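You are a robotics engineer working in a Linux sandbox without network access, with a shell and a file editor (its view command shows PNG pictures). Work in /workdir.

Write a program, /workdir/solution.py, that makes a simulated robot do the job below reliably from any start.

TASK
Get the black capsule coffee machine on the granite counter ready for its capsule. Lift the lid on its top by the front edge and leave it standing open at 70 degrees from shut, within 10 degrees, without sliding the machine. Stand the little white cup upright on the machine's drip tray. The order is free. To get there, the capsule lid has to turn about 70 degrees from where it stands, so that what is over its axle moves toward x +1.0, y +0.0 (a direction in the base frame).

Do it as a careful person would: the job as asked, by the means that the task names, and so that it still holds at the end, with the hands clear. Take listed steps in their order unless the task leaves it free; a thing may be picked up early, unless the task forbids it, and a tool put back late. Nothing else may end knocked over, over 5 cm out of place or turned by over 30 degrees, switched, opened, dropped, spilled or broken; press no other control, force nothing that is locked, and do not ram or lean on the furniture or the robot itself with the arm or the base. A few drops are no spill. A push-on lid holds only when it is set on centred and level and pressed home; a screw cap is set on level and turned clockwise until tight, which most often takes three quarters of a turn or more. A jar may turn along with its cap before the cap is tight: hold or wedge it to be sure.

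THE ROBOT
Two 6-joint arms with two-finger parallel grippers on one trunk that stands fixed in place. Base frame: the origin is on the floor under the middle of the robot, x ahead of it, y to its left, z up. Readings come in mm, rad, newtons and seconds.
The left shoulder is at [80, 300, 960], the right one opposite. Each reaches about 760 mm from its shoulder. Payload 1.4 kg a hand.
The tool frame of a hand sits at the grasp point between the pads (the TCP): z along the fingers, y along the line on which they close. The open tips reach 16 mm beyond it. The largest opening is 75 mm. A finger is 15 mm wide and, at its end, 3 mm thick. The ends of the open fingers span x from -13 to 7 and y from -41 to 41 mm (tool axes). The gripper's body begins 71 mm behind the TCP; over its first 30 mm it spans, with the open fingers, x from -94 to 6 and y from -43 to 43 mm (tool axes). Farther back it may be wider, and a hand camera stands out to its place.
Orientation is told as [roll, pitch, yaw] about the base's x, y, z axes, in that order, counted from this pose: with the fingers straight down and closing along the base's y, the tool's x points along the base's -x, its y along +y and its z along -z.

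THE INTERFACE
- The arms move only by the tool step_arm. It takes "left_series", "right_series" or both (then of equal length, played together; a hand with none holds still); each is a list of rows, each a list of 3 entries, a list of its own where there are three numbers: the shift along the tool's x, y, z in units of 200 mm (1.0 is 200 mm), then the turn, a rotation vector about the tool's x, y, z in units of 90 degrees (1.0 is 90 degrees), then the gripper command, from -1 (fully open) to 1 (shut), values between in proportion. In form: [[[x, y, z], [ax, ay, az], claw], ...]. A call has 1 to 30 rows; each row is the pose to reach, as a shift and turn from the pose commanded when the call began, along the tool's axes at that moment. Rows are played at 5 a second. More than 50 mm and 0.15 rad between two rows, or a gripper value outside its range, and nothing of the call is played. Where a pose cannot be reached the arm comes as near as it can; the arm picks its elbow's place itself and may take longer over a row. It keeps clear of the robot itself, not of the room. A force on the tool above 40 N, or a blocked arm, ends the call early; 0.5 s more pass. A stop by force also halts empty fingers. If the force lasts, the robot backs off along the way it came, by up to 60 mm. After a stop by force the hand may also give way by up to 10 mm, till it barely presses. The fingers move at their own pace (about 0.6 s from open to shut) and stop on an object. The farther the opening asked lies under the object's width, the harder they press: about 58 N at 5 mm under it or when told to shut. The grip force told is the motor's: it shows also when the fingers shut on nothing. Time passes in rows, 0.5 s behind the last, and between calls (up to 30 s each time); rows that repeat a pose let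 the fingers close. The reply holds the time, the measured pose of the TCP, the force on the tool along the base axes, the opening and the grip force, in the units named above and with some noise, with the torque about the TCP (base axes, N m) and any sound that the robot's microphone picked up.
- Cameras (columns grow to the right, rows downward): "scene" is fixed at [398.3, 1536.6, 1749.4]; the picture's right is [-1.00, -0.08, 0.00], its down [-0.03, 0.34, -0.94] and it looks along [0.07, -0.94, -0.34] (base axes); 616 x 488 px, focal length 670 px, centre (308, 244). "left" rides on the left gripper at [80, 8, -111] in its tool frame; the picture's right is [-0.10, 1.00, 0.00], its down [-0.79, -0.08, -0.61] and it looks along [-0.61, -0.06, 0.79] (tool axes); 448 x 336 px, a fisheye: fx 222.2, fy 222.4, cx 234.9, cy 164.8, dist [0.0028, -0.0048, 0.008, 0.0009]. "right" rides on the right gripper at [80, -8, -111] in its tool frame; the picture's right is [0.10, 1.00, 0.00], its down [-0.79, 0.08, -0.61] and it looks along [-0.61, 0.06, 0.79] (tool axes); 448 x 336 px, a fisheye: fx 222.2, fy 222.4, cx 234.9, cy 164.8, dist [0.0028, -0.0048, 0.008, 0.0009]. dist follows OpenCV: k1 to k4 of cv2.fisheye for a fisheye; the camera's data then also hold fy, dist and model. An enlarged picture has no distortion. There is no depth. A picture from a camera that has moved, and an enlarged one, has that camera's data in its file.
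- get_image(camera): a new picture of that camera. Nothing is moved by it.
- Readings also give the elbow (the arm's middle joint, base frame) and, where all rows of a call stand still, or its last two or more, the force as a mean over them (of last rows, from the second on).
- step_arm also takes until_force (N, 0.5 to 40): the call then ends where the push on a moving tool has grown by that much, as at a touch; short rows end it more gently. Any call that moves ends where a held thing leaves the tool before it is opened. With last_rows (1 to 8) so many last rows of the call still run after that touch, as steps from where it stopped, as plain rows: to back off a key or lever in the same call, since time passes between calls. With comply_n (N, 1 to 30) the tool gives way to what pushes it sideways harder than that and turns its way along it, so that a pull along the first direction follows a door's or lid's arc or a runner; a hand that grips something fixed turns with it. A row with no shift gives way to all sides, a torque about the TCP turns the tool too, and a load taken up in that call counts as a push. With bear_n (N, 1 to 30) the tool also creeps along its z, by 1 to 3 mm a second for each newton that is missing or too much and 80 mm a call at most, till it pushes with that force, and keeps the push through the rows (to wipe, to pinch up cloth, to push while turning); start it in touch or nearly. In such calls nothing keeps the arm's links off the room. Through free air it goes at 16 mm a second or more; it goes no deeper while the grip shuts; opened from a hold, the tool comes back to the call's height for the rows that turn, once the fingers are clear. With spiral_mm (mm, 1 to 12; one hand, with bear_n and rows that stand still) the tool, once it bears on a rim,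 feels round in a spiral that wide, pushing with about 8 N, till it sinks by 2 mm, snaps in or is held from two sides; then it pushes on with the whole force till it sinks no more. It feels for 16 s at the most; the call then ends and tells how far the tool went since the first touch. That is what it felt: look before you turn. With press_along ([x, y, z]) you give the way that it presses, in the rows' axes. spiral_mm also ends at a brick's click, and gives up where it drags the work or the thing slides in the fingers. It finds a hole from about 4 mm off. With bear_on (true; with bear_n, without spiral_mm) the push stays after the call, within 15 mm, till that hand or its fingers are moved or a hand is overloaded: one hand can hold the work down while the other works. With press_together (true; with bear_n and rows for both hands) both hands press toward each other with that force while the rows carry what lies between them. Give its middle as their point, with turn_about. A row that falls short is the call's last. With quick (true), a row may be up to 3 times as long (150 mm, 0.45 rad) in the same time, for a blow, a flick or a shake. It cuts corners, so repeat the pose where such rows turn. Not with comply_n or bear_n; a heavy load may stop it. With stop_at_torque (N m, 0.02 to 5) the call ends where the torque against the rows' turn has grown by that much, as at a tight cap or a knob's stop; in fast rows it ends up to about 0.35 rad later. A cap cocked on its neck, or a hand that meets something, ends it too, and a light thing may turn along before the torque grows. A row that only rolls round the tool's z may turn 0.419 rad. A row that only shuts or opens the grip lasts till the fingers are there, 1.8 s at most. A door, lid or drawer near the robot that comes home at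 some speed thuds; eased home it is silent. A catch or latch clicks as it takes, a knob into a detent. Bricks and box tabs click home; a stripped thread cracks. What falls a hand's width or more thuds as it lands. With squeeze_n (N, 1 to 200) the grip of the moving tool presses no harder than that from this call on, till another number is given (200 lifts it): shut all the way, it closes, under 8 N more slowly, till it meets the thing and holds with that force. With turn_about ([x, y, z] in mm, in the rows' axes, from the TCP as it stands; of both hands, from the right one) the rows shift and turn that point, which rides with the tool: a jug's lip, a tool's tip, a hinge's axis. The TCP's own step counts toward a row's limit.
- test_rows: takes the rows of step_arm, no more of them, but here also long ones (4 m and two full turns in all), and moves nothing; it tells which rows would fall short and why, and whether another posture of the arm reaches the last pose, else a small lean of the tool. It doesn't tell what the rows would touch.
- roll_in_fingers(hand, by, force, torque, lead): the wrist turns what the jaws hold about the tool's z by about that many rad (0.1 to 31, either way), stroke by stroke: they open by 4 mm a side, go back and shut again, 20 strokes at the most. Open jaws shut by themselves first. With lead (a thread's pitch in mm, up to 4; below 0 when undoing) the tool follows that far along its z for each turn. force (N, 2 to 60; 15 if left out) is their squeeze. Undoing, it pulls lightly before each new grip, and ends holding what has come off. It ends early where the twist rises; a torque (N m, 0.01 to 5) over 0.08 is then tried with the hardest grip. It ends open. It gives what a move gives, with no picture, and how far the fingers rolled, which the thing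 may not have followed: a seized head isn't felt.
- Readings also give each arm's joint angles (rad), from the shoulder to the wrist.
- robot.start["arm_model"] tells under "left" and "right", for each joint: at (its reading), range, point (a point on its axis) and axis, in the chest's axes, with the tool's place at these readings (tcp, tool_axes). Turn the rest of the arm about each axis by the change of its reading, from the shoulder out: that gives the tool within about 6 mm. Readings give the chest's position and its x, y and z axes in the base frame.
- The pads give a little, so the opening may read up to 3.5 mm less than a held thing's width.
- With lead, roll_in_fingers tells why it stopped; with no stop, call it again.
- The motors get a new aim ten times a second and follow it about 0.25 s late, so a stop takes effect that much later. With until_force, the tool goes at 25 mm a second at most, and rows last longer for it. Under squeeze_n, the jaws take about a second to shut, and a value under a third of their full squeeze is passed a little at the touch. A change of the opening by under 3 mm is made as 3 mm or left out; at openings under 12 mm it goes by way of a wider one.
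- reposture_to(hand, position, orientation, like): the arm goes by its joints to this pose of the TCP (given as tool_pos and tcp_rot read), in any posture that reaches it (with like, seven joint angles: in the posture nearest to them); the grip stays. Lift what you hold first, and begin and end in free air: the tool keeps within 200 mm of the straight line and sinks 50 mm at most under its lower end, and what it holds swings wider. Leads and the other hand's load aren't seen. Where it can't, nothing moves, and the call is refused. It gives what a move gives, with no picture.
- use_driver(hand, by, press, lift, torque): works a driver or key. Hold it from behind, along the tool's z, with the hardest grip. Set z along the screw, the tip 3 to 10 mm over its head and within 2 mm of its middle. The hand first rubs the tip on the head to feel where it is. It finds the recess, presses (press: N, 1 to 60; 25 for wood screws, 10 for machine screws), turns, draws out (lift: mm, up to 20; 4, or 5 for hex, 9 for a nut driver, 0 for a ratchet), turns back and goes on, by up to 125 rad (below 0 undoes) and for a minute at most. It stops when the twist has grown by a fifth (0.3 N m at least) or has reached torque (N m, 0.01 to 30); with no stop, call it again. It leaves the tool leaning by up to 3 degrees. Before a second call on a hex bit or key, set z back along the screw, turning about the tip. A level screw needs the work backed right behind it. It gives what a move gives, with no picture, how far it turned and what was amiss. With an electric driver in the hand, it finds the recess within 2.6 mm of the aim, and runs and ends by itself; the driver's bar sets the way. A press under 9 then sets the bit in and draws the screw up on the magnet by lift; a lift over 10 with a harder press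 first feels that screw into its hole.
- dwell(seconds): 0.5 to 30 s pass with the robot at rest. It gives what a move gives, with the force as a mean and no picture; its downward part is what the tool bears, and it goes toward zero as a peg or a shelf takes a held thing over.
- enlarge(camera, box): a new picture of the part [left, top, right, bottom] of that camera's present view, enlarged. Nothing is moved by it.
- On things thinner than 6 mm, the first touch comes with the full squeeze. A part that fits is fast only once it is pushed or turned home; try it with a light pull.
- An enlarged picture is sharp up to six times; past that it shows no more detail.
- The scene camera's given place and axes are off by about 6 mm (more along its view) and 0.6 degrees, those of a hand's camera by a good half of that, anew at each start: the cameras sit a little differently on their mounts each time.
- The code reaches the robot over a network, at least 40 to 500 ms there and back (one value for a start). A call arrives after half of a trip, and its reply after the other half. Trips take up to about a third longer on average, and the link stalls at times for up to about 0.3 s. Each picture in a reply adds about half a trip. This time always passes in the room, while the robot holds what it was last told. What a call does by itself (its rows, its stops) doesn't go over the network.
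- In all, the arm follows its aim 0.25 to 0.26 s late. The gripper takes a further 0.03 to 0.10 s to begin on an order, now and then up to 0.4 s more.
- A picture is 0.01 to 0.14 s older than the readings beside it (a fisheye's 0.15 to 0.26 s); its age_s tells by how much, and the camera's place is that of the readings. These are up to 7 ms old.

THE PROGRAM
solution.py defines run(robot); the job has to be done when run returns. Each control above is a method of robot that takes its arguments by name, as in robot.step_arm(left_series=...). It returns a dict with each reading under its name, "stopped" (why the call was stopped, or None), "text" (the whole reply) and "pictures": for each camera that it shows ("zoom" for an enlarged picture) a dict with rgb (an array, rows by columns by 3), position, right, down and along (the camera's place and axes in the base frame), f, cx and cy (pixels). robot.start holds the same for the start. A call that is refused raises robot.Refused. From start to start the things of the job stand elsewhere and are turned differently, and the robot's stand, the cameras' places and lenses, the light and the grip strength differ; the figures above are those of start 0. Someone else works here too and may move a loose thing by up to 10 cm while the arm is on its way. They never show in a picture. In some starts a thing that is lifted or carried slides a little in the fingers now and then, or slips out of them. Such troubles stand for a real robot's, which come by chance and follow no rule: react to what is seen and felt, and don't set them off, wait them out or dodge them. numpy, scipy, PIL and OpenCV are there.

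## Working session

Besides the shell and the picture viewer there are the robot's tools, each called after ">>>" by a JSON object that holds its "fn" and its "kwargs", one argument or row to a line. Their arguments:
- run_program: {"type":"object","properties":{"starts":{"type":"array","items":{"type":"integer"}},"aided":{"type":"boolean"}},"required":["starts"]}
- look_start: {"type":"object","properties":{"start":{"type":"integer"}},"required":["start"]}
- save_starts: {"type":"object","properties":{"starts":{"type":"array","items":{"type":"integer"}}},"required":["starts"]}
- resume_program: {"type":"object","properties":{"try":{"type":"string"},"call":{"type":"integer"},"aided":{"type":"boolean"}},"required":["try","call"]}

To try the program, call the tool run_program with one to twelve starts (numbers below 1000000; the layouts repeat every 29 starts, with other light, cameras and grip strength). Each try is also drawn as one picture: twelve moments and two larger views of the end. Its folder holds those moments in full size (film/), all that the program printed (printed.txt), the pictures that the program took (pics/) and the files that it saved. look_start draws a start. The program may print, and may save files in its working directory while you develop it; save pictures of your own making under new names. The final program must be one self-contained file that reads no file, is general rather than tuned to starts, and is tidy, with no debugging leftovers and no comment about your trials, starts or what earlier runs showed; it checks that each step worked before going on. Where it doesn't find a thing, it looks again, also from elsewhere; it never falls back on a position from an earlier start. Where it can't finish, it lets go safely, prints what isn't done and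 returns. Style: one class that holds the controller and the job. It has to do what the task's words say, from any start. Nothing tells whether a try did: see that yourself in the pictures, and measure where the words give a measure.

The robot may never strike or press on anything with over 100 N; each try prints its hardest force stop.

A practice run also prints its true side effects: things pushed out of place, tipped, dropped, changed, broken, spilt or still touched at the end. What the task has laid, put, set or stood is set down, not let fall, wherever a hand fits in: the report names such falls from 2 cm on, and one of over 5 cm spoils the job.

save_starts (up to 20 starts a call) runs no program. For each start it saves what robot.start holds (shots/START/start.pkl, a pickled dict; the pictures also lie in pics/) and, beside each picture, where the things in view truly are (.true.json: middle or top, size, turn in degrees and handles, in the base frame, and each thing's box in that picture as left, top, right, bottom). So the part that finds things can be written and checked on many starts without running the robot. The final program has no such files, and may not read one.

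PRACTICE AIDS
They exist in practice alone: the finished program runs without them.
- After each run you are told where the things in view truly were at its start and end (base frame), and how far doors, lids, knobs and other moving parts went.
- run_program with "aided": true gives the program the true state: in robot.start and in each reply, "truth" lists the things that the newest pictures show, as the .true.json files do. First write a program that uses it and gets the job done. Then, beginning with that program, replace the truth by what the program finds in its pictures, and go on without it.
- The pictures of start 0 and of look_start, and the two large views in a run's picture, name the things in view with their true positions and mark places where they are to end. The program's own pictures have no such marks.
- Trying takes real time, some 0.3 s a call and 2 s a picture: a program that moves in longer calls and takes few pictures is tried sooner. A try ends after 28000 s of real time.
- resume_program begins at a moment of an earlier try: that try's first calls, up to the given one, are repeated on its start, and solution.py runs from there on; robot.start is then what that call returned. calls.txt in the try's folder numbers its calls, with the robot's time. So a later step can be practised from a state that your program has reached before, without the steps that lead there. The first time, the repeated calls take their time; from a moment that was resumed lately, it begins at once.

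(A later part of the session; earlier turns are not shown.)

```bash
cd /workdir; cat src/a_geometry.py src/c_core.py
```

```text
"""Open the capsule lid of the coffee machine and stand the cup on its drip tray.

The arms' readings are some degrees off, so every hand picture serves twice: fitting
known outlines to it locates the things and calibrates the arm that took it.
Lengths are in mm, angles in radians (degrees where said); poses are 4x4 matrices.
"""
import functools
import itertools
from collections import namedtuple

import cv2
import numpy as np
from scipy.ndimage import map_coordinates
from scipy.spatial.transform import Rotation

DEG = np.pi / 180

# The robot. Joints: swing, shoulder, elbow, wrist pitch, wrist yaw, wrist roll.
SIDE = {'left': 1, 'right': -1}
OTHER = {'left': 'right', 'right': 'left'}
UPPER_ARM, FOREARM, WRIST_LINK, FOREARM_BEND = 264.0, 252.2, 74.0, 13.7 * DEG
WRIST_TO_TCP = np.array([44.2, 0.0, 166.2])
JOINT_LOW = np.array([-140, -88, 20, -88, -88, -118]) * DEG
JOINT_HIGH = np.array([140, 118, 175, 88, 88, 118]) * DEG
FRICTION = np.array([0.22, 0.5, 0.5, 0.45, 0.3, 0.3]) * DEG
BACKLASH = np.array([0.14, 0.06, 0.03, 0.09, 0.08, 0.14]) * DEG
STIFFNESS = np.array([110, 130, 90, 17.5, 17.5, 17.5]) * 1000
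SAG_PER_MM = 0.37 * DEG / 300
TRAVEL_STEP = np.array([3, 3, 4.5, 6, 6, 7]) * DEG
DOWN = np.diag([-1.0, 1.0, -1.0])
OPEN = 75.0
# A finger's shape along the tool's z.
FINGER_THICKNESS = [-54, -48, -40, -30, -20, -12, -6, 0, 6, 12], [22.1, 19.8, 16.4, 12.2, 8.2, 5.6, 4.5, 3.5, 2.4, 1.3]
FINGER_TOP = [-34, -14, 16], [-58, -35, -10]

# The workplace.
COUNTER_TOP, COUNTER_EDGE = 915.0, 450.0

# The machine, from the foot of its tray's front edge: x to the back, z up.
# A block is (front, back, half width, bottom, top, radius of its edges).
BODY_BLOCKS = [(0, 323, 56.3, 0, 17, 3.7), (105.7, 227, 60, 0, 170.5, 11.3),
               (36.4, 155, 49.7, 135.5, 170.5, 8.2), (36.4, 227, 55.8, 169.5, 205, 6.2)]
TANK_BLOCK = (227, 323, 50, 0, 180, 10)
PLATE_BLOCK = (55.5, 160, 39.7, 207, 221.5, 5.1)
LOOP = np.array([[137.3, 36.2, 213], [81.9, 44.9, 277.6], [66.4, 21.1, 299.3], [59, 0, 307]])
LOOP_RADIUS = 5.1
HINGE = np.array([157.0, 0.0, 212.0])
TRAY_MIDDLE, TRAY_TOP = 52.0, 17.0
LID_GOAL = 70.0

# The cup.
CUP_RIM, CUP_FOOT, CUP_HEIGHT, HANDLE_REACH = 33.0, 28.5, 59.0, 58.0
CUP_TAPER = np.arctan2(CUP_RIM - CUP_FOOT, CUP_HEIGHT)
CUP_WEIGHT = np.array([0, 0, 1.2])
BEARINGS = np.arange(72) * 5 * DEG
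CARRY_HEIGHT = 14.0

# A hold on the cup. The tool's poses are from the cup's foot: for a last look, lined up, and
# grasping. The fingers come with the opening; a width in the range shows that the cup is held.
Hold = namedtuple('Hold', 'hand azimuth view entry grasp opening widths')

# What is estimated, and where it stands in the state vector. An arm has joint offsets,
# a shift of its base, a shift of its tool and a shift and turn of its camera's mount.
STATE = {'left': slice(0, 18), 'right': slice(18, 36), 'machine': slice(36, 40),
         'lid': slice(40, 41), 'cup': slice(41, 43), 'view': slice(43, 50)}
ARM_SPREAD = np.r_[np.array([0.5, 0.5, 0.5, 3, 2.5, 3]) * DEG, [3.0] * 3, [1.5] * 3,
                   [3.5] * 3, [0.3 * DEG] * 3]
VIEW_SPREAD = np.r_[[0.7] * 3, [0.12 * DEG] * 3, 0.25]
# Blur moves an edge toward its darker side: pixels outward from the true outline.
EDGE_BIAS = {'machine': -0.8, 'lid': -0.8, 'fingers': -0.3, 'cup': 0.2}


def pose(position=(0, 0, 0), turn=np.eye(3)):
    result = np.eye(4)
    result[:3, :3], result[:3, 3] = turn, position
    return result


def apply(transform, points):
    return np.asarray(points, float) @ transform[:3, :3].T + transform[:3, 3]


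def inverse(transform):
    return pose(-transform[:3, 3] @ transform[:3, :3], transform[:3, :3].T)


def rotation(vector):
    return cv2.Rodrigues(np.asarray(vector, float))[0]


def rotation_vector(matrix):
    return Rotation.from_matrix(matrix).as_rotvec()


def about_y(angle):
    c, s = np.cos(angle), np.sin(angle)
    return np.array([[c, 0, s], [0, 1, 0], [-s, 0, c]])


def about_z(angle):
    c, s = np.cos(angle), np.sin(angle)
    return np.array([[c, -s, 0], [s, c, 0], [0, 0, 1]])


def unit(vectors):
    return vectors / np.linalg.norm(vectors, axis=-1, keepdims=True)


def heading(angle):
    return np.stack([np.cos(angle), np.sin(angle), np.zeros_like(angle)], -1)


def wrap(angle):
    return (angle + np.pi) % (2 * np.pi) - np.pi


def aim(azimuth, pitch, roll=0):
    """Tool orientation, in degrees: the fingers' bearing, their dip and the roll about them."""
    return about_z(azimuth * DEG) @ about_y((pitch - 90) * DEG) @ DOWN @ about_z(roll * DEG)


def blend(start, end, share):
    turn = rotation_vector(start[:3, :3].T @ end[:3, :3])
    return pose(start[:3, 3] + share * (end[:3, 3] - start[:3, 3]), start[:3, :3] @ rotation(share * turn))


def gap(start, end):
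    """Distance and angle between two poses."""
    cosine = (np.trace(start[:3, :3].T @ end[:3, :3]) - 1) / 2
    return np.linalg.norm(end[:3, 3] - start[:3, 3]), np.arccos(np.clip(cosine, -1, 1))


def link_slopes(joints):
    upper = np.pi / 2 - joints[1]
    return np.array([upper, upper - joints[2] + FOREARM_BEND, upper - joints[2] - joints[3]])


def tool_pose(hand, joints):
    slopes, links = link_slopes(joints), np.array([UPPER_ARM, FOREARM, WRIST_LINK])
    wrist = heading(joints[0]) * (20 + links @ np.cos(slopes))
    wrist += [60, 300 * SIDE[hand], 960 + links @ np.sin(slopes)]
    turn = about_z(joints[0]) @ about_y(-slopes[2]) @ about_z(joints[4])
    turn = turn @ about_y(-np.pi / 2) @ DOWN @ about_z(joints[5])
    return pose(wrist + turn @ WRIST_TO_TCP, turn)


def joint_angles(hand, tool):
    """Inverse of tool_pose, elbow up; out of reach the elbow comes out straight."""
    wrist = apply(tool, -WRIST_TO_TCP) - [60, 300 * SIDE[hand], 960]
    swing = np.arctan2(wrist[1], wrist[0])
    turn = about_z(-swing) @ tool[:3, :3]
    yaw, slope = np.arcsin(np.clip(turn[1, 2], -1, 1)), np.arctan2(turn[2, 2], turn[0, 2])
    out = np.hypot(wrist[0], wrist[1]) - 20 - WRIST_LINK * np.cos(slope)
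    up = wrist[2] - WRIST_LINK * np.sin(slope)
    span, excess = np.hypot(out, up), UPPER_ARM ** 2 - FOREARM ** 2
    upper = np.arctan2(up, out) + np.arccos(np.clip((span + excess / span) / (2 * UPPER_ARM), -1, 1))
    fore = np.arctan2(up, out) - np.arccos(np.clip((span - excess / span) / (2 * FOREARM), -1, 1))
    roll = (about_y(-slope) @ about_z(yaw) @ about_y(-np.pi / 2) @ DOWN).T @ turn
    return np.array([swing, np.pi / 2 - upper, upper - fore + FOREARM_BEND,
                     fore - slope - FOREARM_BEND, yaw, np.arctan2(roll[1, 0], roll[0, 0])])


def sag(joints):
    """How the shoulder gives under the arm's weight, beyond its motor, as the hand reaches out."""
    reach = np.array([UPPER_ARM, FOREARM, WRIST_LINK + 80 * np.cos(joints[4])]) @ np.cos(link_slopes(joints))
    return np.array([0, SAG_PER_MM * (reach - 360), 0, 0, 0, 0])


def joint_margin(joints):
    return np.minimum(joints - JOINT_LOW, JOINT_HIGH - joints).min()


def block(front, back, half_width, bottom, top, radius):
    """A solid is a box (pose, half sizes) grown by a radius."""
    half = np.array([(back - front) / 2, half_width, (top - bottom) / 2])
    return pose([(front + back) / 2, 0, (top + bottom) / 2]), half - radius, radius


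def rod(start, end, radius):
    along = unit(end - start)
    across = unit(np.cross(along, [1, 0, 0.3]))
    half = np.array([np.linalg.norm(end - start) / 2, 0, 0])
    return pose((start + end) / 2, np.c_[along, across, np.cross(along, across)]), half, radius


BODY = [block(*sizes) for sizes in BODY_BLOCKS]
LID = [block(*PLATE_BLOCK)] + [rod(a * [1, side, 1], b * [1, side, 1], LOOP_RADIUS)
                               for side in (1, -1) for a, b in zip(LOOP, LOOP[1:])]


def lid_pose(angle):
    return pose(HINGE, about_y(angle)) @ pose(-HINGE)


def moved(transform, solids):
    return [(transform @ place, half, radius) for place, half, radius in solids]


def distance(solids, points):
    outside = [(np.abs((points - place[:3, 3]) @ place[:3, :3]) - half, radius) for place, half, radius in solids]
    return np.min([np.linalg.norm(np.maximum(part, 0), axis=-1) - radius for part, radius in outside], 0)


def hand_parts(width):
    """Corners of the two fingers and of the gripper's body, in the tool frame."""
    profile = [(7, 16, 3), (-13, 16, 3), (7, -12, 6), (-33, -12, 6), (7, -35, 15), (-58, -34, 15),
               (7, -58, 24), (-93, -45, 20), (-93, -70, 20)]
    fingers = [np.array([[x, side * (width / 2 + y), z] for x, z, thick in profile for y in (0, thick)])
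               for side in (1, -1)]
    return fingers + [np.array(list(itertools.product((-100, -46, 8), (-50, 0, 50), (-65, -120))), float)]


def hand_points(hand, width):
    camera = np.array(list(itertools.product((45, 73, 99), (-13, 13), (-131, -105)))) + [0, 8 * SIDE[hand], 0]
    return np.vstack(hand_parts(width) + [camera])


def cup_points(bearing):
    """Points on the cup's rim, foot and handle, from the middle of its foot."""
    ring = heading(BEARINGS[::6])
    handle = heading(bearing) * [[48], [HANDLE_REACH], [48]] + [[0, 0, 15], [0, 0, 33], [0, 0, 52]]
    return np.vstack([ring * CUP_RIM + [0, 0, CUP_HEIGHT], ring * CUP_FOOT, handle])


def side_hold(hand, azimuth):
    """Both fingers on the outside, nearly level: low enough to go in under the machine's head."""
    tools = [pose([-62, 0, 92], aim(0, 36)), pose([-58, 0, 54], aim(0, 12)), pose([-5, 0, 42], aim(0, 12))]
    return Hold(hand, azimuth, *(pose(turn=about_z(azimuth * DEG)) @ tool for tool in tools), OPEN, (54, 70))


def rim_hold(hand, azimuth, pitch, side):
    """The left or right wall pinched from above: steep enough to reach far over the counter."""
    turn = rotation([-side * CUP_TAPER, 0, 0]) @ aim(0, pitch)
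    tools = [pose([x, 28 * side, CUP_HEIGHT + z], turn) for x, z in ((-22, 42), (-10, 26), (-1.5, -6))]
    return Hold(hand, azimuth, *(pose(turn=about_z(azimuth * DEG)) @ tool for tool in tools), 34, (1.5, 15))


def angle_between(first, second):
    return np.abs((first - second + 180) % 360 - 180)


class CoffeeJob:
    """Controller and job."""

    def __init__(self, robot):
        self.robot = robot
        self.readings = dict(robot.start)
        self.generator = np.random.default_rng(0)
        self.command = {hand: self.motor_pose(hand) for hand in SIDE}
        self.home = {hand: self.motors(hand) for hand in SIDE}
        self.slack = {hand: np.zeros(6) for hand in SIDE}
        self.opening = {hand: OPEN for hand in SIDE}
        self.state, self.covariance = np.zeros(50), np.zeros((50, 50))
        for hand in SIDE:
            self.assume(hand, np.zeros(18), ARM_SPREAD)
        self.mount = {hand: inverse(self.motor_pose(hand)) @ camera_pose(robot.start['pictures'][hand])
                      for hand in SIDE}
        self.known = set()
        self.capsule = None
        self.cup_level = 0.0
        self.handle_votes = np.zeros(len(BEARINGS))
        self.setbacks = 0

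    # ---- What is known

    def assume(self, name, value, spread):
        """Forget what was known about one part of the state and start afresh."""
        part = STATE[name]
        self.state[part] = value
        self.covariance[part, :] = self.covariance[:, part] = 0
        self.covariance[part, part] = np.diag(np.square(spread))

    def doubt(self, name, spread):
        """Allow for a thing having moved by about so much."""
        self.covariance[STATE[name], STATE[name]] += np.diag(np.square(spread))

    def frame(self, name, state=None):
        """Pose of the machine, its lid or the cup's foot."""
        state = self.state if state is None else state
        x, y, z, yaw = state[STATE['machine']]
        if name == 'cup':
            return pose([*state[STATE['cup']], z + self.cup_level])
        machine = pose([x, y, z], about_z(yaw))
        return machine @ lid_pose(*state[STATE['lid']]) if name == 'lid' else machine

    def motor_pose(self, hand):
        turn = Rotation.from_euler('xyz', self.readings[hand + '_tcp_rot']).as_matrix()
        return pose(self.readings[hand + '_tool_pos'], turn @ DOWN)

    def width(self, hand):
        return self.readings[hand + '_width']

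    def motors(self, hand):
        return joint_angles(hand, self.motor_pose(hand))

    def joints(self, hand):
        return self.motors(hand) - self.slack[hand] * BACKLASH

    def base_shift(self, hand, errors):
        """The readings are nearly right at the home pose, whatever the joints' offsets."""
        home = self.home[hand]
        return errors[6:9] + (tool_pose(hand, home) - tool_pose(hand, home + errors[:6]))[:3, 3]

    def true_pose(self, hand, joints=None, state=None):
        errors = (self.state if state is None else state)[STATE[hand]]
        joints = self.joints(hand) if joints is None else joints
        tool = tool_pose(hand, joints + errors[:6] + sag(joints))
        return pose(self.base_shift(hand, errors)) @ tool @ pose(errors[9:12])

    def joints_for(self, hand, tool):
        errors = self.state[STATE[hand]]
        joints = joint_angles(hand, pose(-self.base_shift(hand, errors)) @ tool @ pose(-errors[9:12])) - errors[:6]
        return joints - sag(joints)

    # ---- Seeing

    def take_picture(self, hand):
        picture = self.robot.get_image(camera=hand)['pictures'][hand]
        motors = joint_angles(hand, camera_pose(picture) @ inverse(self.mount[hand]))
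        self.assume('view', np.zeros(7), VIEW_SPREAD)
        return dict(picture, hand=hand, joints=motors - self.slack[hand] * BACKLASH, width=self.width(hand))

    def to_camera(self, picture, name, state):
        """Transform from the frame of a thing, of the fingers or of the room to the picture's camera."""
        errors, jitter = state[STATE[picture['hand']]], state[STATE['view']]
        mount = self.mount[picture['hand']] @ pose(errors[12:15], rotation(errors[15:18]))
        if name == 'fingers':
            return inverse(mount)
        tool = self.true_pose(picture['hand'], picture['joints'], state) @ pose(jitter[:3], rotation(jitter[3:6]))
        return inverse(tool @ mount) @ (pose() if name == 'room' else self.frame(name, state))

    def blind(self, picture, thing):
        parts = hand_parts(picture['width'])[2 if thing == 'fingers' else 0:]
        return blind_mask(picture, self.to_camera(picture, 'fingers', self.state), parts)

    def outline(self, picture, thing, state):
        """A thing's outline in the camera's frame: points, their slopes by the state, pixel normals."""
        def eye(name):
            return inverse(self.to_camera(picture, name, state))[:3, 3]

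        if thing in ('machine', 'lid'):
            lid = lid_pose(*state[STATE['lid']])
            pieces = {'machine': solid_outline(BODY, BODY + moved(lid, LID), eye('machine')),
                      'lid': solid_outline(LID, LID + moved(inverse(lid), BODY), eye('lid'))}
        else:
            pieces = {thing: cup_outline(eye('cup')) if thing == 'cup' else finger_outline(picture['width'])}

        def placed(values, outward=0.0):
            return np.vstack([apply(self.to_camera(picture, name, values), points + outward * normals)
                              for name, (points, normals) in pieces.items()])

        points = placed(state)
        slopes = np.array([placed(state + 1e-5 * step) - points for step in np.eye(len(state))]) / 1e-5
        return points, slopes, unit(project(picture, placed(state, 0.5)) - project(picture, points))

    def search(self, picture, thing, maps, blind):
        """State, within the present doubt, at which the thing's outline meets most edges."""
        points, slopes, normals = self.outline(picture, thing, self.state)
        directions = direction_index(normals)
        spots = np.c_[project(picture, points) // (2 if thing in ('cup', 'fingers') else 7), directions // 2]
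        kept = np.unique(spots, axis=0, return_index=True)[1]
        values, vectors = np.linalg.eigh(self.covariance)
        root = vectors * np.sqrt(np.maximum(values, 0))
        mixes = root @ np.linalg.svd(root.T @ slopes.reshape(len(root), -1), full_matrices=False)[0][:, :7]
        modes = np.tensordot(mixes.T, slopes[:, kept], 1)
        mix, score = search_outline(picture, maps, blind, points[kept], modes, directions[kept], self.generator)
        return self.state + mixes @ mix, score

    def sight(self, picture, thing, guesses=()):
        """Fit a thing's outline to a picture and, if it fits, learn from it.

        Guesses (part of the state, value, spread) are tried in place of what is known.
        Returns the share of the outline that lies on edges, or zero if the fit is rejected.
        """
        linear, level = shades(picture['rgb'], thing)
        maps, blind = edge_maps(level), self.blind(picture, thing)
        before = self.state.copy(), self.covariance.copy()
        found = []
        for guess in guesses or [None]:
            if guess:
                self.assume(*guess)
            found.append((*self.search(picture, thing, maps, blind), self.state.copy(), self.covariance.copy()))
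        state, _, prior, covariance = max(found, key=lambda entry: entry[1])
        for reach in (4, 3, 2, 2):
            points, slopes, normals = self.outline(picture, thing, state)
            pixels = project(picture, points)
            seen = sample(blind, pixels, 0) == 0
            if seen.sum() < 0.25 * len(seen):
                self.state, self.covariance = before
                return 0.0
            offsets, strength = find_edges(linear, level, pixels[seen], normals[seen], reach)
            design = ((project(picture, points + 1e-5 * slopes) - pixels) * normals).sum(-1).T[seen] / 1e-5
            design[:, -1] = 1
            wanted = offsets - EDGE_BIAS[thing] - state[-1] + design @ (state - prior)
            for _ in range(5):
                misses = wanted - design @ (state - prior)
                weight = np.clip(strength - 0.15, 0, 0.6) / (1 + (misses / (0.35 * reach)) ** 2)
                gain = np.eye(len(state)) + covariance @ design.T @ (design * weight[:, None])
                posterior = np.linalg.solve(gain, covariance)
                state = prior + posterior @ design.T @ (weight * wanted)
        tolerance = np.maximum(1.0, 1.3 * picture['f'] / np.linalg.norm(points[seen], axis=1))
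        fits = (np.abs(misses) < tolerance) & (strength > 0.25)
        if thing == 'lid':
            fits = fits[design[:, STATE['lid']].any(1)]
        share = fits.sum() / max(len(fits), 20)
        if share < (0.6 if thing == 'cup' else 0.5):
            self.state, self.covariance = before
            return 0.0
        self.state, self.covariance = state, (posterior + posterior.T) / 2
        return share

    def surface_cues(self, picture):
        counter = np.mgrid[COUNTER_EDGE + 20:750:10, -350:350:10, COUNTER_TOP:COUNTER_TOP + 1].reshape(3, -1).T
        pixels = project(picture, apply(self.to_camera(picture, 'room', self.state), counter))
        return unlike_granite(picture['rgb'], pixels[sample(self.blind(picture, 'cup'), pixels, 0) == 0])

    def standing_places(self):
        """Grid of the places where a cup's foot can stand: on the counter or on the tray."""
        machine = self.frame('machine')
        feet = np.mgrid[COUNTER_EDGE + 10:800:4, -480:560:4, :1].reshape(3, -1).T + [0, 0, machine[2, 3]]
        x, y, _ = apply(inverse(machine), feet).T
        on_tray = (x > 0) & (x < BODY_BLOCKS[1][0] - 20) & (np.abs(y) < BODY_BLOCKS[0][2])
        feet[on_tray, 2] += TRAY_TOP
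        return feet[on_tray | (distance(moved(machine, BODY), feet) > 15)]

    def cup_scores(self, picture, feet):
        """How much the picture looks like a smooth white cup standing at each of the places, from 0 to 1."""
        to_camera = self.to_camera(picture, 'room', self.state)
        eyes = inverse(to_camera)[:3, 3] - feet
        points, normals = cup_outline(eyes)
        facing = np.arctan2(eyes[:, 1:2], eyes[:, :1]) + np.repeat(np.linspace(-0.85, 0.85, 6), 3)
        front = heading(facing) * (CUP_FOOT + CUP_RIM) / 2 + np.tile([14, 28, 42], 6)[:, None] * [0, 0, 1]
        edge, inside, wall = (project(picture, apply(to_camera, feet[:, None] + part))
                              for part in (points, points - 8 * normals, front))
        maps = widen(edge_maps(shades(picture['rgb'], 'cup')[1]), 2) * (self.blind(picture, 'cup') == 0)
        tint, blue, smooth = self.surface_cues(picture)
        china = np.minimum(np.clip((smooth - 0.1) / 0.6, 0, 1) + np.clip((tint - 0.05) / 0.3, 0, 1), 1)
        china *= np.clip((blue + 0.1) / 0.25, 0, 1)
        return look_up(maps, direction_index(edge - inside), edge).mean(1) * sample(china, wall).mean(1)

    def find_cup(self, picture):
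        """Look for the standing cup all over a picture; if it is there, learn its place and its handle's."""
        feet, former_level = self.standing_places(), self.cup_level
        unmoved = (np.linalg.norm(feet - self.frame('cup')[:3, 3], axis=1) < 10) & ('cup' in self.known)
        scores = self.cup_scores(picture, feet) + 0.1 * unmoved
        for _ in range(3):
            best = scores.argmax()
            if scores[best] < 0.45:
                break
            self.cup_level = feet[best, 2] - self.frame('machine')[2, 3]
            self.doubt('cup', [1.5, 1.5])
            stayed = unmoved[best] and self.sight(picture, 'cup')
            if stayed or self.sight(picture, 'cup', [('cup', feet[best, :2], [5, 5])]):
                if not unmoved[best]:
                    self.handle_votes[:] = 0
                self.known.add('cup')
                self.vote_on_handle(picture)
                return True
            scores[np.linalg.norm(feet - feet[best], axis=1) < 30] = 0
        self.cup_level = former_level
        return False

    def cup_stands_at(self, picture, foot):
        """Whether the cup is still at a place; where it is too faint to be fitted, a rough likeness will do."""
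        if self.find_cup(picture):
            return np.linalg.norm(self.frame('cup')[:3, 3] - foot) < 10
        return self.cup_scores(picture, foot + 4 * heading(BEARINGS[::9])).max() > 0.3

    def vote_on_handle(self, picture):
        """Add the picture's evidence for each bearing of the handle."""
        to_camera = self.to_camera(picture, 'cup', self.state)
        points, normals = cup_outline(inverse(to_camera)[:3, 3])
        hidden = self.blind(picture, 'cup')
        fill_hull(hidden, project(picture, apply(to_camera, points + 2 * normals)))
        tint, blue, _ = self.surface_cues(picture)
        pale = np.clip(np.minimum((tint - 0.15) / 0.1, (blue - 0.12) / 0.15), -1, 1)
        arc = np.linspace(-2.1, 2.1, 15)[:, None]

        def ring(radius):
            spots = heading(BEARINGS)[:, None] * (39 + radius * np.cos(arc))
            spots = project(picture, apply(to_camera, spots + [0, 0, 1] * (33.5 + radius * np.sin(arc))))
            return sample(pale, spots), sample(hidden, spots, 0) == 0

        (handle, seen), (beyond, _) = ring(15), ring(23)
        self.handle_votes += (seen * (handle - 0.5 * np.maximum(beyond, 0))).sum(1)

    def handle(self):
        """Bearing of the cup's handle, and by how many votes it leads any other."""
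        votes = (np.roll(self.handle_votes, 1) + 2 * self.handle_votes + np.roll(self.handle_votes, -1)) / 4
        bearing = BEARINGS[votes.argmax()]
        return bearing, votes.max() - votes[np.abs(wrap(BEARINGS - bearing)) > 30 * DEG].max()

    def find_capsule(self, picture):
        """Note where a gold capsule stands on the counter, if one is in view, to keep clear of it."""
        tint = self.surface_cues(picture)[0]
        gold = (tint < -0.55) & (picture['rgb'][:, :, 0] > 70) & (self.blind(picture, 'cup') == 0)
        places = np.mgrid[COUNTER_EDGE + 20:800:4, -450:450:4].reshape(2, -1).T
        body = np.array(list(itertools.product((-9, 0, 9), (-9, 0, 9), (6, 14, 22))))
        points = np.c_[places, np.full(len(places), COUNTER_TOP)][:, None] + body
        pixels = project(picture, apply(self.to_camera(picture, 'room', self.state), points))
        scores = sample(blur(gold, 1.5), pixels).mean(1)
        if scores.max() > (0.45 if self.capsule is None else 0.65):
            self.capsule = places[scores > 0.95 * scores.max()].mean(0)
```

```bash
cd /workdir; cat src/d_motion.py src/e_job.py src/f_cup.py
```

```text
    # ---- Moving

    def obstacles(self, with_cup=True, with_counter=True):
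        solids = [block(COUNTER_EDGE, 1500, 1500, 0, COUNTER_TOP, 0)] if with_counter else []
        if 'machine' in self.known:
            solids += moved(self.frame('machine'), BODY + [block(*TANK_BLOCK)]) + moved(self.frame('lid'), LID)
        if self.capsule is not None:
            solids.append((pose([*self.capsule, COUNTER_TOP]), np.array([0, 0, 12]), 20))
        if with_cup and 'cup' in self.known:
            solids.append((self.frame('cup') @ pose([0, 0, 25]), np.array([22, 22, 13]), 25))
        return solids

    def send(self, hand, commands, **options):
        """Play commanded poses as rows; False if the robot cut the call short."""
        poses = []
        for start, end in zip([self.command[hand]] + commands, commands):
            count = int(max(np.array(gap(start, end)) / [40, 0.13])) + 1
            poses += [blend(start, end, (k + 1) / count) for k in range(count)]
        for batch in (poses[first:first + 30] for first in range(0, len(poses), 30)):
            steps = [inverse(self.command[hand]) @ goal for goal in batch]
            rows = [[list(step[:3, 3] / 200), list(rotation_vector(step[:3, :3]) / (np.pi / 2)),
                     1 - 2 * self.opening[hand] / OPEN] for step in steps]
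            before = self.motors(hand)
            reply = self.robot.step_arm(**{hand + '_series': rows}, **options)
            self.readings.update(reply)
            self.slack[hand] = np.clip(self.slack[hand] + (self.motors(hand) - before) / (0.3 * DEG), -1, 1)
            if reply['stopped'] or 'out of reach' in reply['text']:
                print(f'The {hand} arm stopped early:', reply['stopped'] or 'out of reach')
                self.command[hand] = self.motor_pose(hand)
                return False
            self.command[hand] = batch[-1]
        return True

    def grip(self, hand, opening, rows=1):
        self.opening[hand] = opening
        return self.send(hand, [self.command[hand]] * rows)

    def follow(self, hand, path, force=(0, 0, 0)):
        """Run through joint goals, leading each joint by its friction and by the force to exert."""
        tip = tool_pose(hand, path[-1])[:3, 3]
        levers = np.array([tool_pose(hand, path[-1] + 1e-4 * step)[:3, 3] - tip for step in np.eye(6)]) / 1e-4
        load = levers @ force / STIFFNESS
        lead = joint_angles(hand, self.command[hand]) - self.motors(hand) - load
        commands = []
        for former, goal in zip([self.joints(hand)] + path, path):
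            way = np.sign(goal - former) * (np.abs(goal - former) > 0.05 * DEG)
            lead = np.where(way, way * np.clip(way * lead, 0.75 * FRICTION, 2.5 * FRICTION),
                            np.clip(lead, -0.6 * FRICTION, 0.6 * FRICTION))
            commands.append(tool_pose(hand, goal + lead + load + np.where(way, way, self.slack[hand]) * BACKLASH))
        return self.send(hand, commands)

    def slide(self, hand, goal, force=(0, 0, 0), tolerance=None, stride=30):
        """Move on a straight line, in strides that each make up for the one before.

        Returns how far from the goal the tool came to rest (infinite if it was stopped).
        """
        start = self.true_pose(hand)
        length, angle = gap(start, goal)
        count = int(max(length / 8, angle / 0.04)) + 1
        path = [self.joints_for(hand, blend(start, goal, (k + 1) / count)) for k in range(count)]
        for part in np.array_split(np.array(path), int(count * 8 / (stride + 8)) + 1):
            if not self.follow(hand, list(part), force):
                return np.inf
            miss = gap(self.true_pose(hand), self.true_pose(hand, part[-1]))[0]
            if miss > 20:
                return np.inf
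        for _ in range(4):
            if tolerance is None or miss < tolerance:
                break
            if not self.follow(hand, path[-1:], force):
                return np.inf
            miss = gap(self.true_pose(hand), goal)[0]
        return miss

    def clearance(self, hand, tools, solids, opening):
        points = hand_points(hand, opening)
        return np.array([distance(solids, apply(tool, points)).min() for tool in tools])

    def room(self, hand, tools, solids, opening):
        """Least margin that the poses leave: to the solids in mm, or to a joint's limit in degrees."""
        joints = min(joint_margin(self.joints_for(hand, tool)) for tool in tools) / DEG
        return joints if joints < 0 else min(joints, self.clearance(hand, tools, solids, opening).min())

    def travel(self, hand, goal):
        """Go through free air, by way of a detour if the direct way is not clear."""
        start, solids, routes = self.true_pose(hand), self.obstacles(), []
        back, up = pose([-50, 0, 15]), pose([-30, 0, 70])
        for stops in ([], [back @ start], [back @ goal], [up @ start], [up @ goal], [back @ start, back @ goal],
                      [up @ start, up @ goal], [up @ start, self.park_pose(hand), up @ goal]):
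            corners = [self.joints_for(hand, tool) for tool in [start] + stops + [goal]]
            if all(joint_margin(corner) > 0 for corner in corners[1:]):
                path = [joints for a, b in zip(corners, corners[1:]) for joints
                        in np.linspace(a, b, int(np.abs((b - a) / TRAVEL_STEP).max()) + 2)[1:]]
                tools = [start] + [self.true_pose(hand, joints) for joints in path]
                free = self.clearance(hand, tools, solids, max(self.width(hand), self.opening[hand]))
                routes.append((min(0, free.min() - min(25, free[0] - 2, free[-1] - 2)), path))
        if not routes:
            return False
        shortfall, path = max(routes, key=lambda route: route[0])
        return shortfall > -15 and self.follow(hand, path + path[-1:])

    def park_pose(self, hand):
        return pose([COUNTER_EDGE - 60, 350 * SIDE[hand], COUNTER_TOP + 190], aim(0, 10))

    def park(self, hand):
        goal = self.park_pose(hand)
        if gap(self.true_pose(hand), goal)[0] > 30 and not self.travel(hand, goal):
            self.slide(hand, self.true_pose(hand) @ pose([0, 0, -50]))
            self.travel(hand, goal)

    def at_machine(self, position, azimuth, pitch, roll=0):
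        return self.frame('machine') @ pose(position, aim(azimuth, pitch, roll))

    def look(self, hand, tool, margin=1):
        """Take a picture from a pose, with the fingers shut for a wider view; None if it is out of reach."""
        if self.room(hand, [tool], self.obstacles(), 0) < margin:
            return None
        self.park(OTHER[hand])
        self.opening[hand] = 0.0
        return self.take_picture(hand) if self.travel(hand, tool) else None

    def look_at_machine(self, hand, tool):
        picture = self.look(hand, tool)
        return picture is not None and self.sight_machine(picture)

    def sight_machine(self, picture):
        """Fit the machine; if that fails, fit it again in case it has been pushed."""
        place = self.state[STATE['machine']].copy()
        return bool(self.sight(picture, 'machine')
                    or self.sight(picture, 'machine', [('machine', place, [30, 30, 2, 6 * DEG])]))

    # ---- The job: getting ready

    def get_ready(self):
        """Raise both hands, see where their cameras sit, and find the machine."""
        for hand in SIDE:
            start = self.true_pose(hand)
            above = pose([min(start[0, 3], COUNTER_EDGE - 80), start[1, 3], COUNTER_TOP + 85], start[:3, :3])
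            self.slide(hand, above, stride=200)
            for turn in (0, 25, -25):
                if self.travel(hand, self.park_pose(hand) @ pose(turn=rotation([turn * DEG, 0, 0]))):
                    if self.sight(self.take_picture(hand), 'fingers'):
                        break
        self.assume('lid', 0, [0.5 * DEG])
        guesses = [('machine', [COUNTER_EDGE + x, y, COUNTER_TOP, 0], [30, 25, 2, 7 * DEG])
                   for x in (50, 120) for y in range(-150, 401, 50)]
        for hand, y, azimuth in (('right', -200, 20), ('left', 280, -20), ('right', -120, 5), ('left', 150, 15)):
            picture = self.look(hand, pose([COUNTER_EDGE - 55, y, COUNTER_TOP + 185], aim(azimuth, 45)))
            if picture is not None and self.sight(picture, 'machine', guesses) > 0.7:
                self.known.add('machine')
                self.find_capsule(picture)
                self.look_at_machine('left', self.at_machine([-105, 120, 235], -20, 45))
                return
        raise RuntimeError('the coffee machine was not found')

    # ---- The job: the lid

    def lid_angle(self):
        return self.state[STATE['lid']][0] / DEG

    def measure_lid(self):
        """Measure how far the lid stands open, from a slanting view."""
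        self.doubt('machine', [2, 2, 0, 0.4 * DEG])
        guesses = [('lid', angle * DEG, [6 * DEG]) for angle in range(2, 76, 10)]
        for position, azimuth, pitch in (([-50, -45, 255], 12, 10), ([-60, -90, 290], 25, 20), ([-50, 0, 225], 0, 5)):
            picture = self.look('left', self.at_machine(position, azimuth, pitch, -90))
            if picture is not None and self.sight(picture, 'lid', guesses):
                return
        raise RuntimeError('it could not be seen')

    def release_catch(self, pitch):
        """Start the lid by spreading the fingers between the machine's top and the lid's front edge.

        The catch holds harder than the machine stands, so the force has to stay within the hand.
        """
        def on_ledge(opening):
            corner = self.at_machine([PLATE_BLOCK[0] - 0.5, -4, BODY_BLOCKS[-1][4]], 0, pitch, -90)
            return corner @ pose([3, -opening / 2 - 2.5, -16])

        seat = on_ledge(38)
        if not self.look_at_machine('left', seat @ pose([0, 0, -60])):
            return
        self.grip('left', 38)
        seat = on_ledge(38)
        if self.slide('left', seat @ pose([0, 0, -7]), tolerance=1.5) < 5:
            press = self.frame('machine')[:3, :3] @ [3.5, 0, -3]
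            self.slide('left', seat, [0, 0, -2])
            self.slide('left', seat, press)
            self.grip('left', 50)
            self.slide('left', on_ledge(50), press)
            for opening in (55, 59, 63, 67, 71, OPEN):
                self.grip('left', opening, rows=3)
            if self.width('left') > OPEN - 3:
                swing = apply(self.frame('machine') @ lid_pose(19 * DEG), LOOP[-1]) - \
                    apply(self.frame('machine') @ lid_pose(5 * DEG), LOOP[-1])
                self.slide('left', pose(swing) @ on_ledge(OPEN), 3 * unit(swing), stride=12)
            else:
                self.grip('left', 50)
        self.slide('left', self.true_pose('left') @ pose([0, 0, -75]))
        self.assume('lid', 20 * DEG, [15 * DEG])

    def raise_lid(self):
        """Put the shut fingertips under the lid's front edge and lift it along its arc."""
        def under_edge(angle):
            spot = apply(lid_pose(angle * DEG), [PLATE_BLOCK[0] + 14, 0, PLATE_BLOCK[3] - 2])
            return self.at_machine(spot, 0, 8, -90) @ pose([3, 0, -16])

        angle = max(self.lid_angle() - 7, 4)
        entry = under_edge(angle)
        self.opening['left'] = 0.0
        if not self.travel('left', entry @ pose([0, 0, -55])):
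            return
        if self.slide('left', entry @ pose([0, 0, -25]), tolerance=2.5) < 6 and self.slide('left', entry) < 10:
            for angle in np.linspace(angle, LID_GOAL, int((LID_GOAL - angle) / 7) + 2)[1:]:
                push = self.frame('machine')[:3, :3] @ about_y(angle * DEG) @ [0, 0, 3]
                if self.slide('left', under_edge(angle), push, tolerance=2 if angle == LID_GOAL else 6) > 15:
                    break
        self.assume('lid', angle * DEG, [10 * DEG])
        self.slide('left', self.true_pose('left') @ pose([0, 0, -70]))

    def open_lid(self):
        """Bring the lid to its angle from wherever it stands, measuring it after every move."""
        pitches = itertools.cycle((36, 39, 34))
        for _ in range(8):
            self.measure_lid()
            if self.lid_angle() > LID_GOAL - 5:
                return
            if self.lid_angle() > 11:
                self.raise_lid()
            else:
                for view in (([-65, -50, 200], 0, 15, -60), ([-70, 0, 300], 0, 35, -82)):
                    self.look_at_machine('left', self.at_machine(*view))
                self.release_catch(next(pitches))
        raise RuntimeError('it could not be lifted far enough')

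    # ---- The job: the cup

    def easy_azimuth(self, hand, point):
        """Bearing of a point from the hand's shoulder, in degrees."""
        return np.arctan2(point[1] - 300 * SIDE[hand], point[0] - 60) / DEG

    def look_for_cup(self, hand, point, azimuth):
        """Look down on a point, from as near to an azimuth as the hand gets; True if the cup is seen."""
        easy = self.easy_azimuth(hand, point)
        for bearing in np.linspace(azimuth, easy, 4):
            for back, up, pitch in ((100, 150, 50), (150, 165, 50), (85, 115, 42)):
                tool = pose(point + about_z(bearing * DEG) @ [-back, 0, up], aim(bearing, pitch))
                picture = self.look(hand, tool, margin=10)
                if picture is not None:
                    self.sight(picture, 'machine')
                    self.find_capsule(picture)
                    return self.find_cup(picture)
        return False

    def locate_cup(self):
        """Find the cup, and look from further sides until it is plain where its handle points."""
        tray = apply(self.frame('machine'), [TRAY_MIDDLE, 0, 0])
        points = [self.frame('cup')[:3, 3]] if 'cup' in self.known else []
        points += [tray + [x, y, 0] for x, y in ((-30, -260), (60, -180), (0, -400), (0, 0), (0, 200), (100, -300))]
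        for point in points:
            hand = 'right' if point[1] < tray[1] - 70 else 'left'
            if self.look_for_cup(hand, point, self.easy_azimuth(hand, point)):
                break
        else:
            raise RuntimeError('it was not seen standing anywhere')
        for turn in (-40, 40, -20, 20, 0):
            if self.cup_on_tray() or self.handle()[1] > 10:
                break
            foot = self.frame('cup')[:3, 3]
            self.look_for_cup(hand, foot, self.easy_azimuth(hand, foot) + turn)

    def cup_on_tray(self):
        x, y, _ = apply(inverse(self.frame('machine')), self.frame('cup')[:3, 3])
        return self.cup_level > 0 and abs(x - TRAY_MIDDLE) < 17 and abs(y) < 15

    def passable(self, hold, stations, handle, margin):
        """Whether a hand can take the cup at the first station, carry it by the others and let go."""
        solids = self.obstacles(with_cup=False)
        ends = [stations[0] @ hold.view] + [station @ tool for station in (stations[0], stations[-1])
                                            for tool in (hold.entry, hold.grasp)]
        if self.room(hold.hand, ends, solids, hold.opening) < margin:
            return False
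        cups = [blend(a, b, share) for a, b in zip(stations[1:], stations[2:-1]) for share in np.linspace(0, 1, 7)]
        points = np.vstack([apply(cup, cup_points(handle * DEG)) for cup in cups])
        free = distance(self.obstacles(with_cup=False, with_counter=False), points).reshape(len(cups), -1).min(1)
        return (free.min() > min(margin - 3, free[0] - 1, free[-1] - 1) and
                self.room(hold.hand, [cup @ hold.grasp for cup in cups], solids, hold.widths[1]) > margin)

    def whim(self, hand, azimuth):
        """A cost that grows and shifts with each setback, so that the same way is not tried over and over."""
        return 8 * self.setbacks * np.sin(azimuth / 12 + 2.4 * self.setbacks + SIDE[hand])

    def plan_placing(self, start, handle, margin):
        """Hold and stations that bring the cup from a place straight onto the tray, if there are any."""
        machine, up = self.frame('machine'), pose([0, 0, CARRY_HEIGHT])
        beside = np.clip(apply(inverse(machine), start[:3, 3])[1], -130, 130)
        options = []
        for hand, azimuth, slant in itertools.product(SIDE, range(-45, 46, 5), (0, 10, 20)):
            off = angle_between(handle, azimuth)
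            slack = max(55 - off, off - 157)
            if slack > margin / 2:
                cost = 25 * (hand == 'right') + slant - min(slack, 25)
                cost += abs(azimuth + 12 * SIDE[hand]) / 2 + self.whim(hand, azimuth)
                options.append((cost, hand, azimuth, -slant * SIDE[hand]))
        for _, hand, azimuth, slant in sorted(options):
            turn = about_z((slant - azimuth) * DEG)
            reach = apply(pose(turn=turn), cup_points(handle * DEG))[:, 0].max()
            x = min(TRAY_MIDDLE - 4, BODY_BLOCKS[1][0] - 6 - reach)
            way = [[x - 12, beside, TRAY_TOP + CARRY_HEIGHT], [x - 8, 0, TRAY_TOP + CARRY_HEIGHT + 2],
                   [x, 0, TRAY_TOP + CARRY_HEIGHT - 4], [x, 0, TRAY_TOP]]
            stations = [start, up @ start] + [machine @ pose(point, turn) for point in way]
            hold = side_hold(hand, azimuth)
            if self.passable(hold, stations, handle, margin):
                return hold, stations
        return None

    def plan_fetching(self, start, handle, margin):
        """Hold and stations that bring the cup to the counter's front, turned so that it can be placed."""
        foot, machine, up = start[:3, 3], self.frame('machine')[:3, 3], pose([0, 0, CARRY_HEIGHT])
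        spots = [np.array([COUNTER_EDGE + 72, machine[1] + y, machine[2]]) for y in (-140, -180, -220, -270, 150)]
        solids = self.obstacles(with_cup=False)

        @functools.cache
        def reachable(point, *hold):
            hold = rim_hold(*hold)
            tools = [pose(point) @ hold.grasp, pose(point) @ hold.view]
            return self.room(hold.hand, tools, solids, hold.opening) > margin

        @functools.cache
        def placeable(point, bearing):
            return self.plan_placing(pose(point), bearing, margin) is not None

        options = []
        for hand, side, pitch, spot in itertools.product(SIDE, (1, -1), (42, 37, 32, 27), spots):
            easy = self.easy_azimuth(hand, foot), self.easy_azimuth(hand, spot)
            for pick, drop in itertools.product(range(-70, 81, 10), repeat=2):
                final = handle + drop - pick
                error = min(angle_between(final, -10) - 15, angle_between(final, 170))
                slack = angle_between(handle, pick + 90 * side)
                if error < 25 and slack > 45 + margin:
                    cost = (abs(pick - easy[0]) + abs(drop - easy[1])) / 3 + max(error, 0) + 2 * (42 - pitch)
                    cost += np.linalg.norm(spot - foot) / 15 + abs(spot[1] - machine[1]) / 10 - min(slack, 90) / 3
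                    options.append((cost + self.whim(hand, pick), hand, side, pitch, tuple(spot), pick, drop))
        for _, hand, side, pitch, spot, pick, drop in sorted(options):
            if reachable(tuple(foot), hand, pick, pitch, side) and reachable(spot, hand, drop, pitch, side):
                hold, end = rim_hold(hand, pick, pitch, side), pose(spot, about_z((drop - pick) * DEG))
                stations = [start, up @ start, up @ end, end]
                if placeable(spot, handle + drop - pick) and self.passable(hold, stations, handle, margin):
                    return hold, stations
        return None

    def plan_move(self):
        start, handle = self.frame('cup'), self.handle()[0] / DEG
        for margin in (12, 7, 3):
            plan = self.plan_placing(start, handle, margin) or self.plan_fetching(start, handle, margin)
            if plan:
                return plan
        raise RuntimeError('there is no room to take hold of it')

    def holds_cup(self, hold):
        return hold.widths[0] < self.width(hold.hand) < hold.widths[1]

    def move_cup(self, hold, stations):
        """Take the cup and carry it by the stations; True if it was set down at the last one."""
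        hand = hold.hand
        self.park(OTHER[hand])
        self.opening[hand] = hold.opening
        if not self.travel(hand, stations[0] @ hold.view):
            return False
        if not self.cup_stands_at(self.take_picture(hand), stations[0][:3, 3]):
            print('The cup is no longer where it stood.')
            return False
        start, grasp = self.frame('cup'), hold.grasp
        if self.slide(hand, start @ hold.entry, tolerance=2, stride=100) > 6:
            return False
        try:
            if self.slide(hand, start @ grasp, tolerance=2.5, stride=15) > 6:
                return False
            self.grip(hand, 0, rows=5)
            grasp = inverse(start) @ self.true_pose(hand)
            return self.carry(hold, grasp, stations[1:-1])
        finally:
            self.let_go(hold, grasp)

    def carry(self, hold, grasp, stations):
        """Bring the held cup to the last station or, if it meets something, back to the first."""
        for reached, station in enumerate(stations):
            arrived = self.holds_cup(hold) and self.slide(hold.hand, station @ grasp, CUP_WEIGHT, tolerance=4) < 12
            if not self.holds_cup(hold):
                print('The fingers do not hold the cup.')
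                return False
            if not arrived:
                for former in reversed(stations[:reached]):
                    self.slide(hold.hand, former @ grasp, CUP_WEIGHT)
                return False
        return True

    def level_under(self, foot):
        places = self.standing_places()
        return places[np.linalg.norm(places[:, :2] - foot[:2, 3], axis=1).argmin(), 2]

    def let_go(self, hold, grasp):
        """Lower the cup in small steps until it holds the hand up, then open and draw back."""
        hand = hold.hand
        foot = self.true_pose(hand) @ inverse(grasp)
        level, upright = self.level_under(foot), about_z(np.arctan2(foot[1, 0], foot[0, 0]))
        if self.holds_cup(hold):
            for height in np.arange(foot[2, 3] - 4, level - 12, -4):
                goal = pose([*foot[:2, 3], height], upright) @ grasp
                self.slide(hand, goal, CUP_WEIGHT)
                if self.true_pose(hand)[2, 3] > goal[2, 3] + 4.5:
                    break
        self.grip(hand, hold.opening, rows=4)
        foot = self.true_pose(hand) @ inverse(grasp)
        self.slide(hand, foot @ hold.entry, stride=15)
        self.assume('cup', foot[:2, 3], [6, 6])
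        self.cup_level = level - self.frame('machine')[2, 3]
        self.handle_votes[:] = 0

    def place_cup(self):
        """Look, plan and move, until the cup is seen standing in the middle of the tray."""
        for _ in range(12):
            self.locate_cup()
            if self.cup_on_tray():
                return
            hold, stations = self.plan_move()
            if self.level_under(stations[-1]) > self.frame('machine')[2, 3] + TRAY_TOP / 2:
                self.look_at_machine(hold.hand, self.at_machine([-80, 0, 130], -10 * SIDE[hold.hand], 35))
            self.look_for_cup(hold.hand, stations[0][:3, 3], hold.azimuth)
            if self.handle()[1] < 6 - 2 * self.setbacks or not self.move_cup(*self.plan_move()):
                self.setbacks += 1
        raise RuntimeError('it did not come to stand there')

    # ---- The job as a whole

    def attempt(self, step):
        """Carry out a step; returns what kept it from being done, or None."""
        try:
            step()
        except (RuntimeError, self.robot.Refused) as trouble:
            return str(trouble)
        return None

    def withdraw(self):
        for hand in SIDE:
            self.park(hand)

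    def work(self):
        lid_trouble = cup_trouble = self.attempt(self.get_ready)
        if 'machine' in self.known:
            stood = self.frame('machine')
            self.attempt(self.open_lid)
            cup_trouble = self.attempt(self.place_cup)
            lid_trouble = self.attempt(self.open_lid)
            if gap(stood, self.frame('machine'))[0] > 20:
                print('Not as asked: the machine has slid.')
        self.attempt(self.withdraw)
        print(f'Not done: opening the lid ({lid_trouble}).' if lid_trouble else
              f'The lid stands open at {self.lid_angle():.0f} degrees.')
        print(f'Not done: standing the cup on the tray ({cup_trouble}).' if cup_trouble else
              'The cup stands on the drip tray.')


def run(robot):
    CoffeeJob(robot).work()
```

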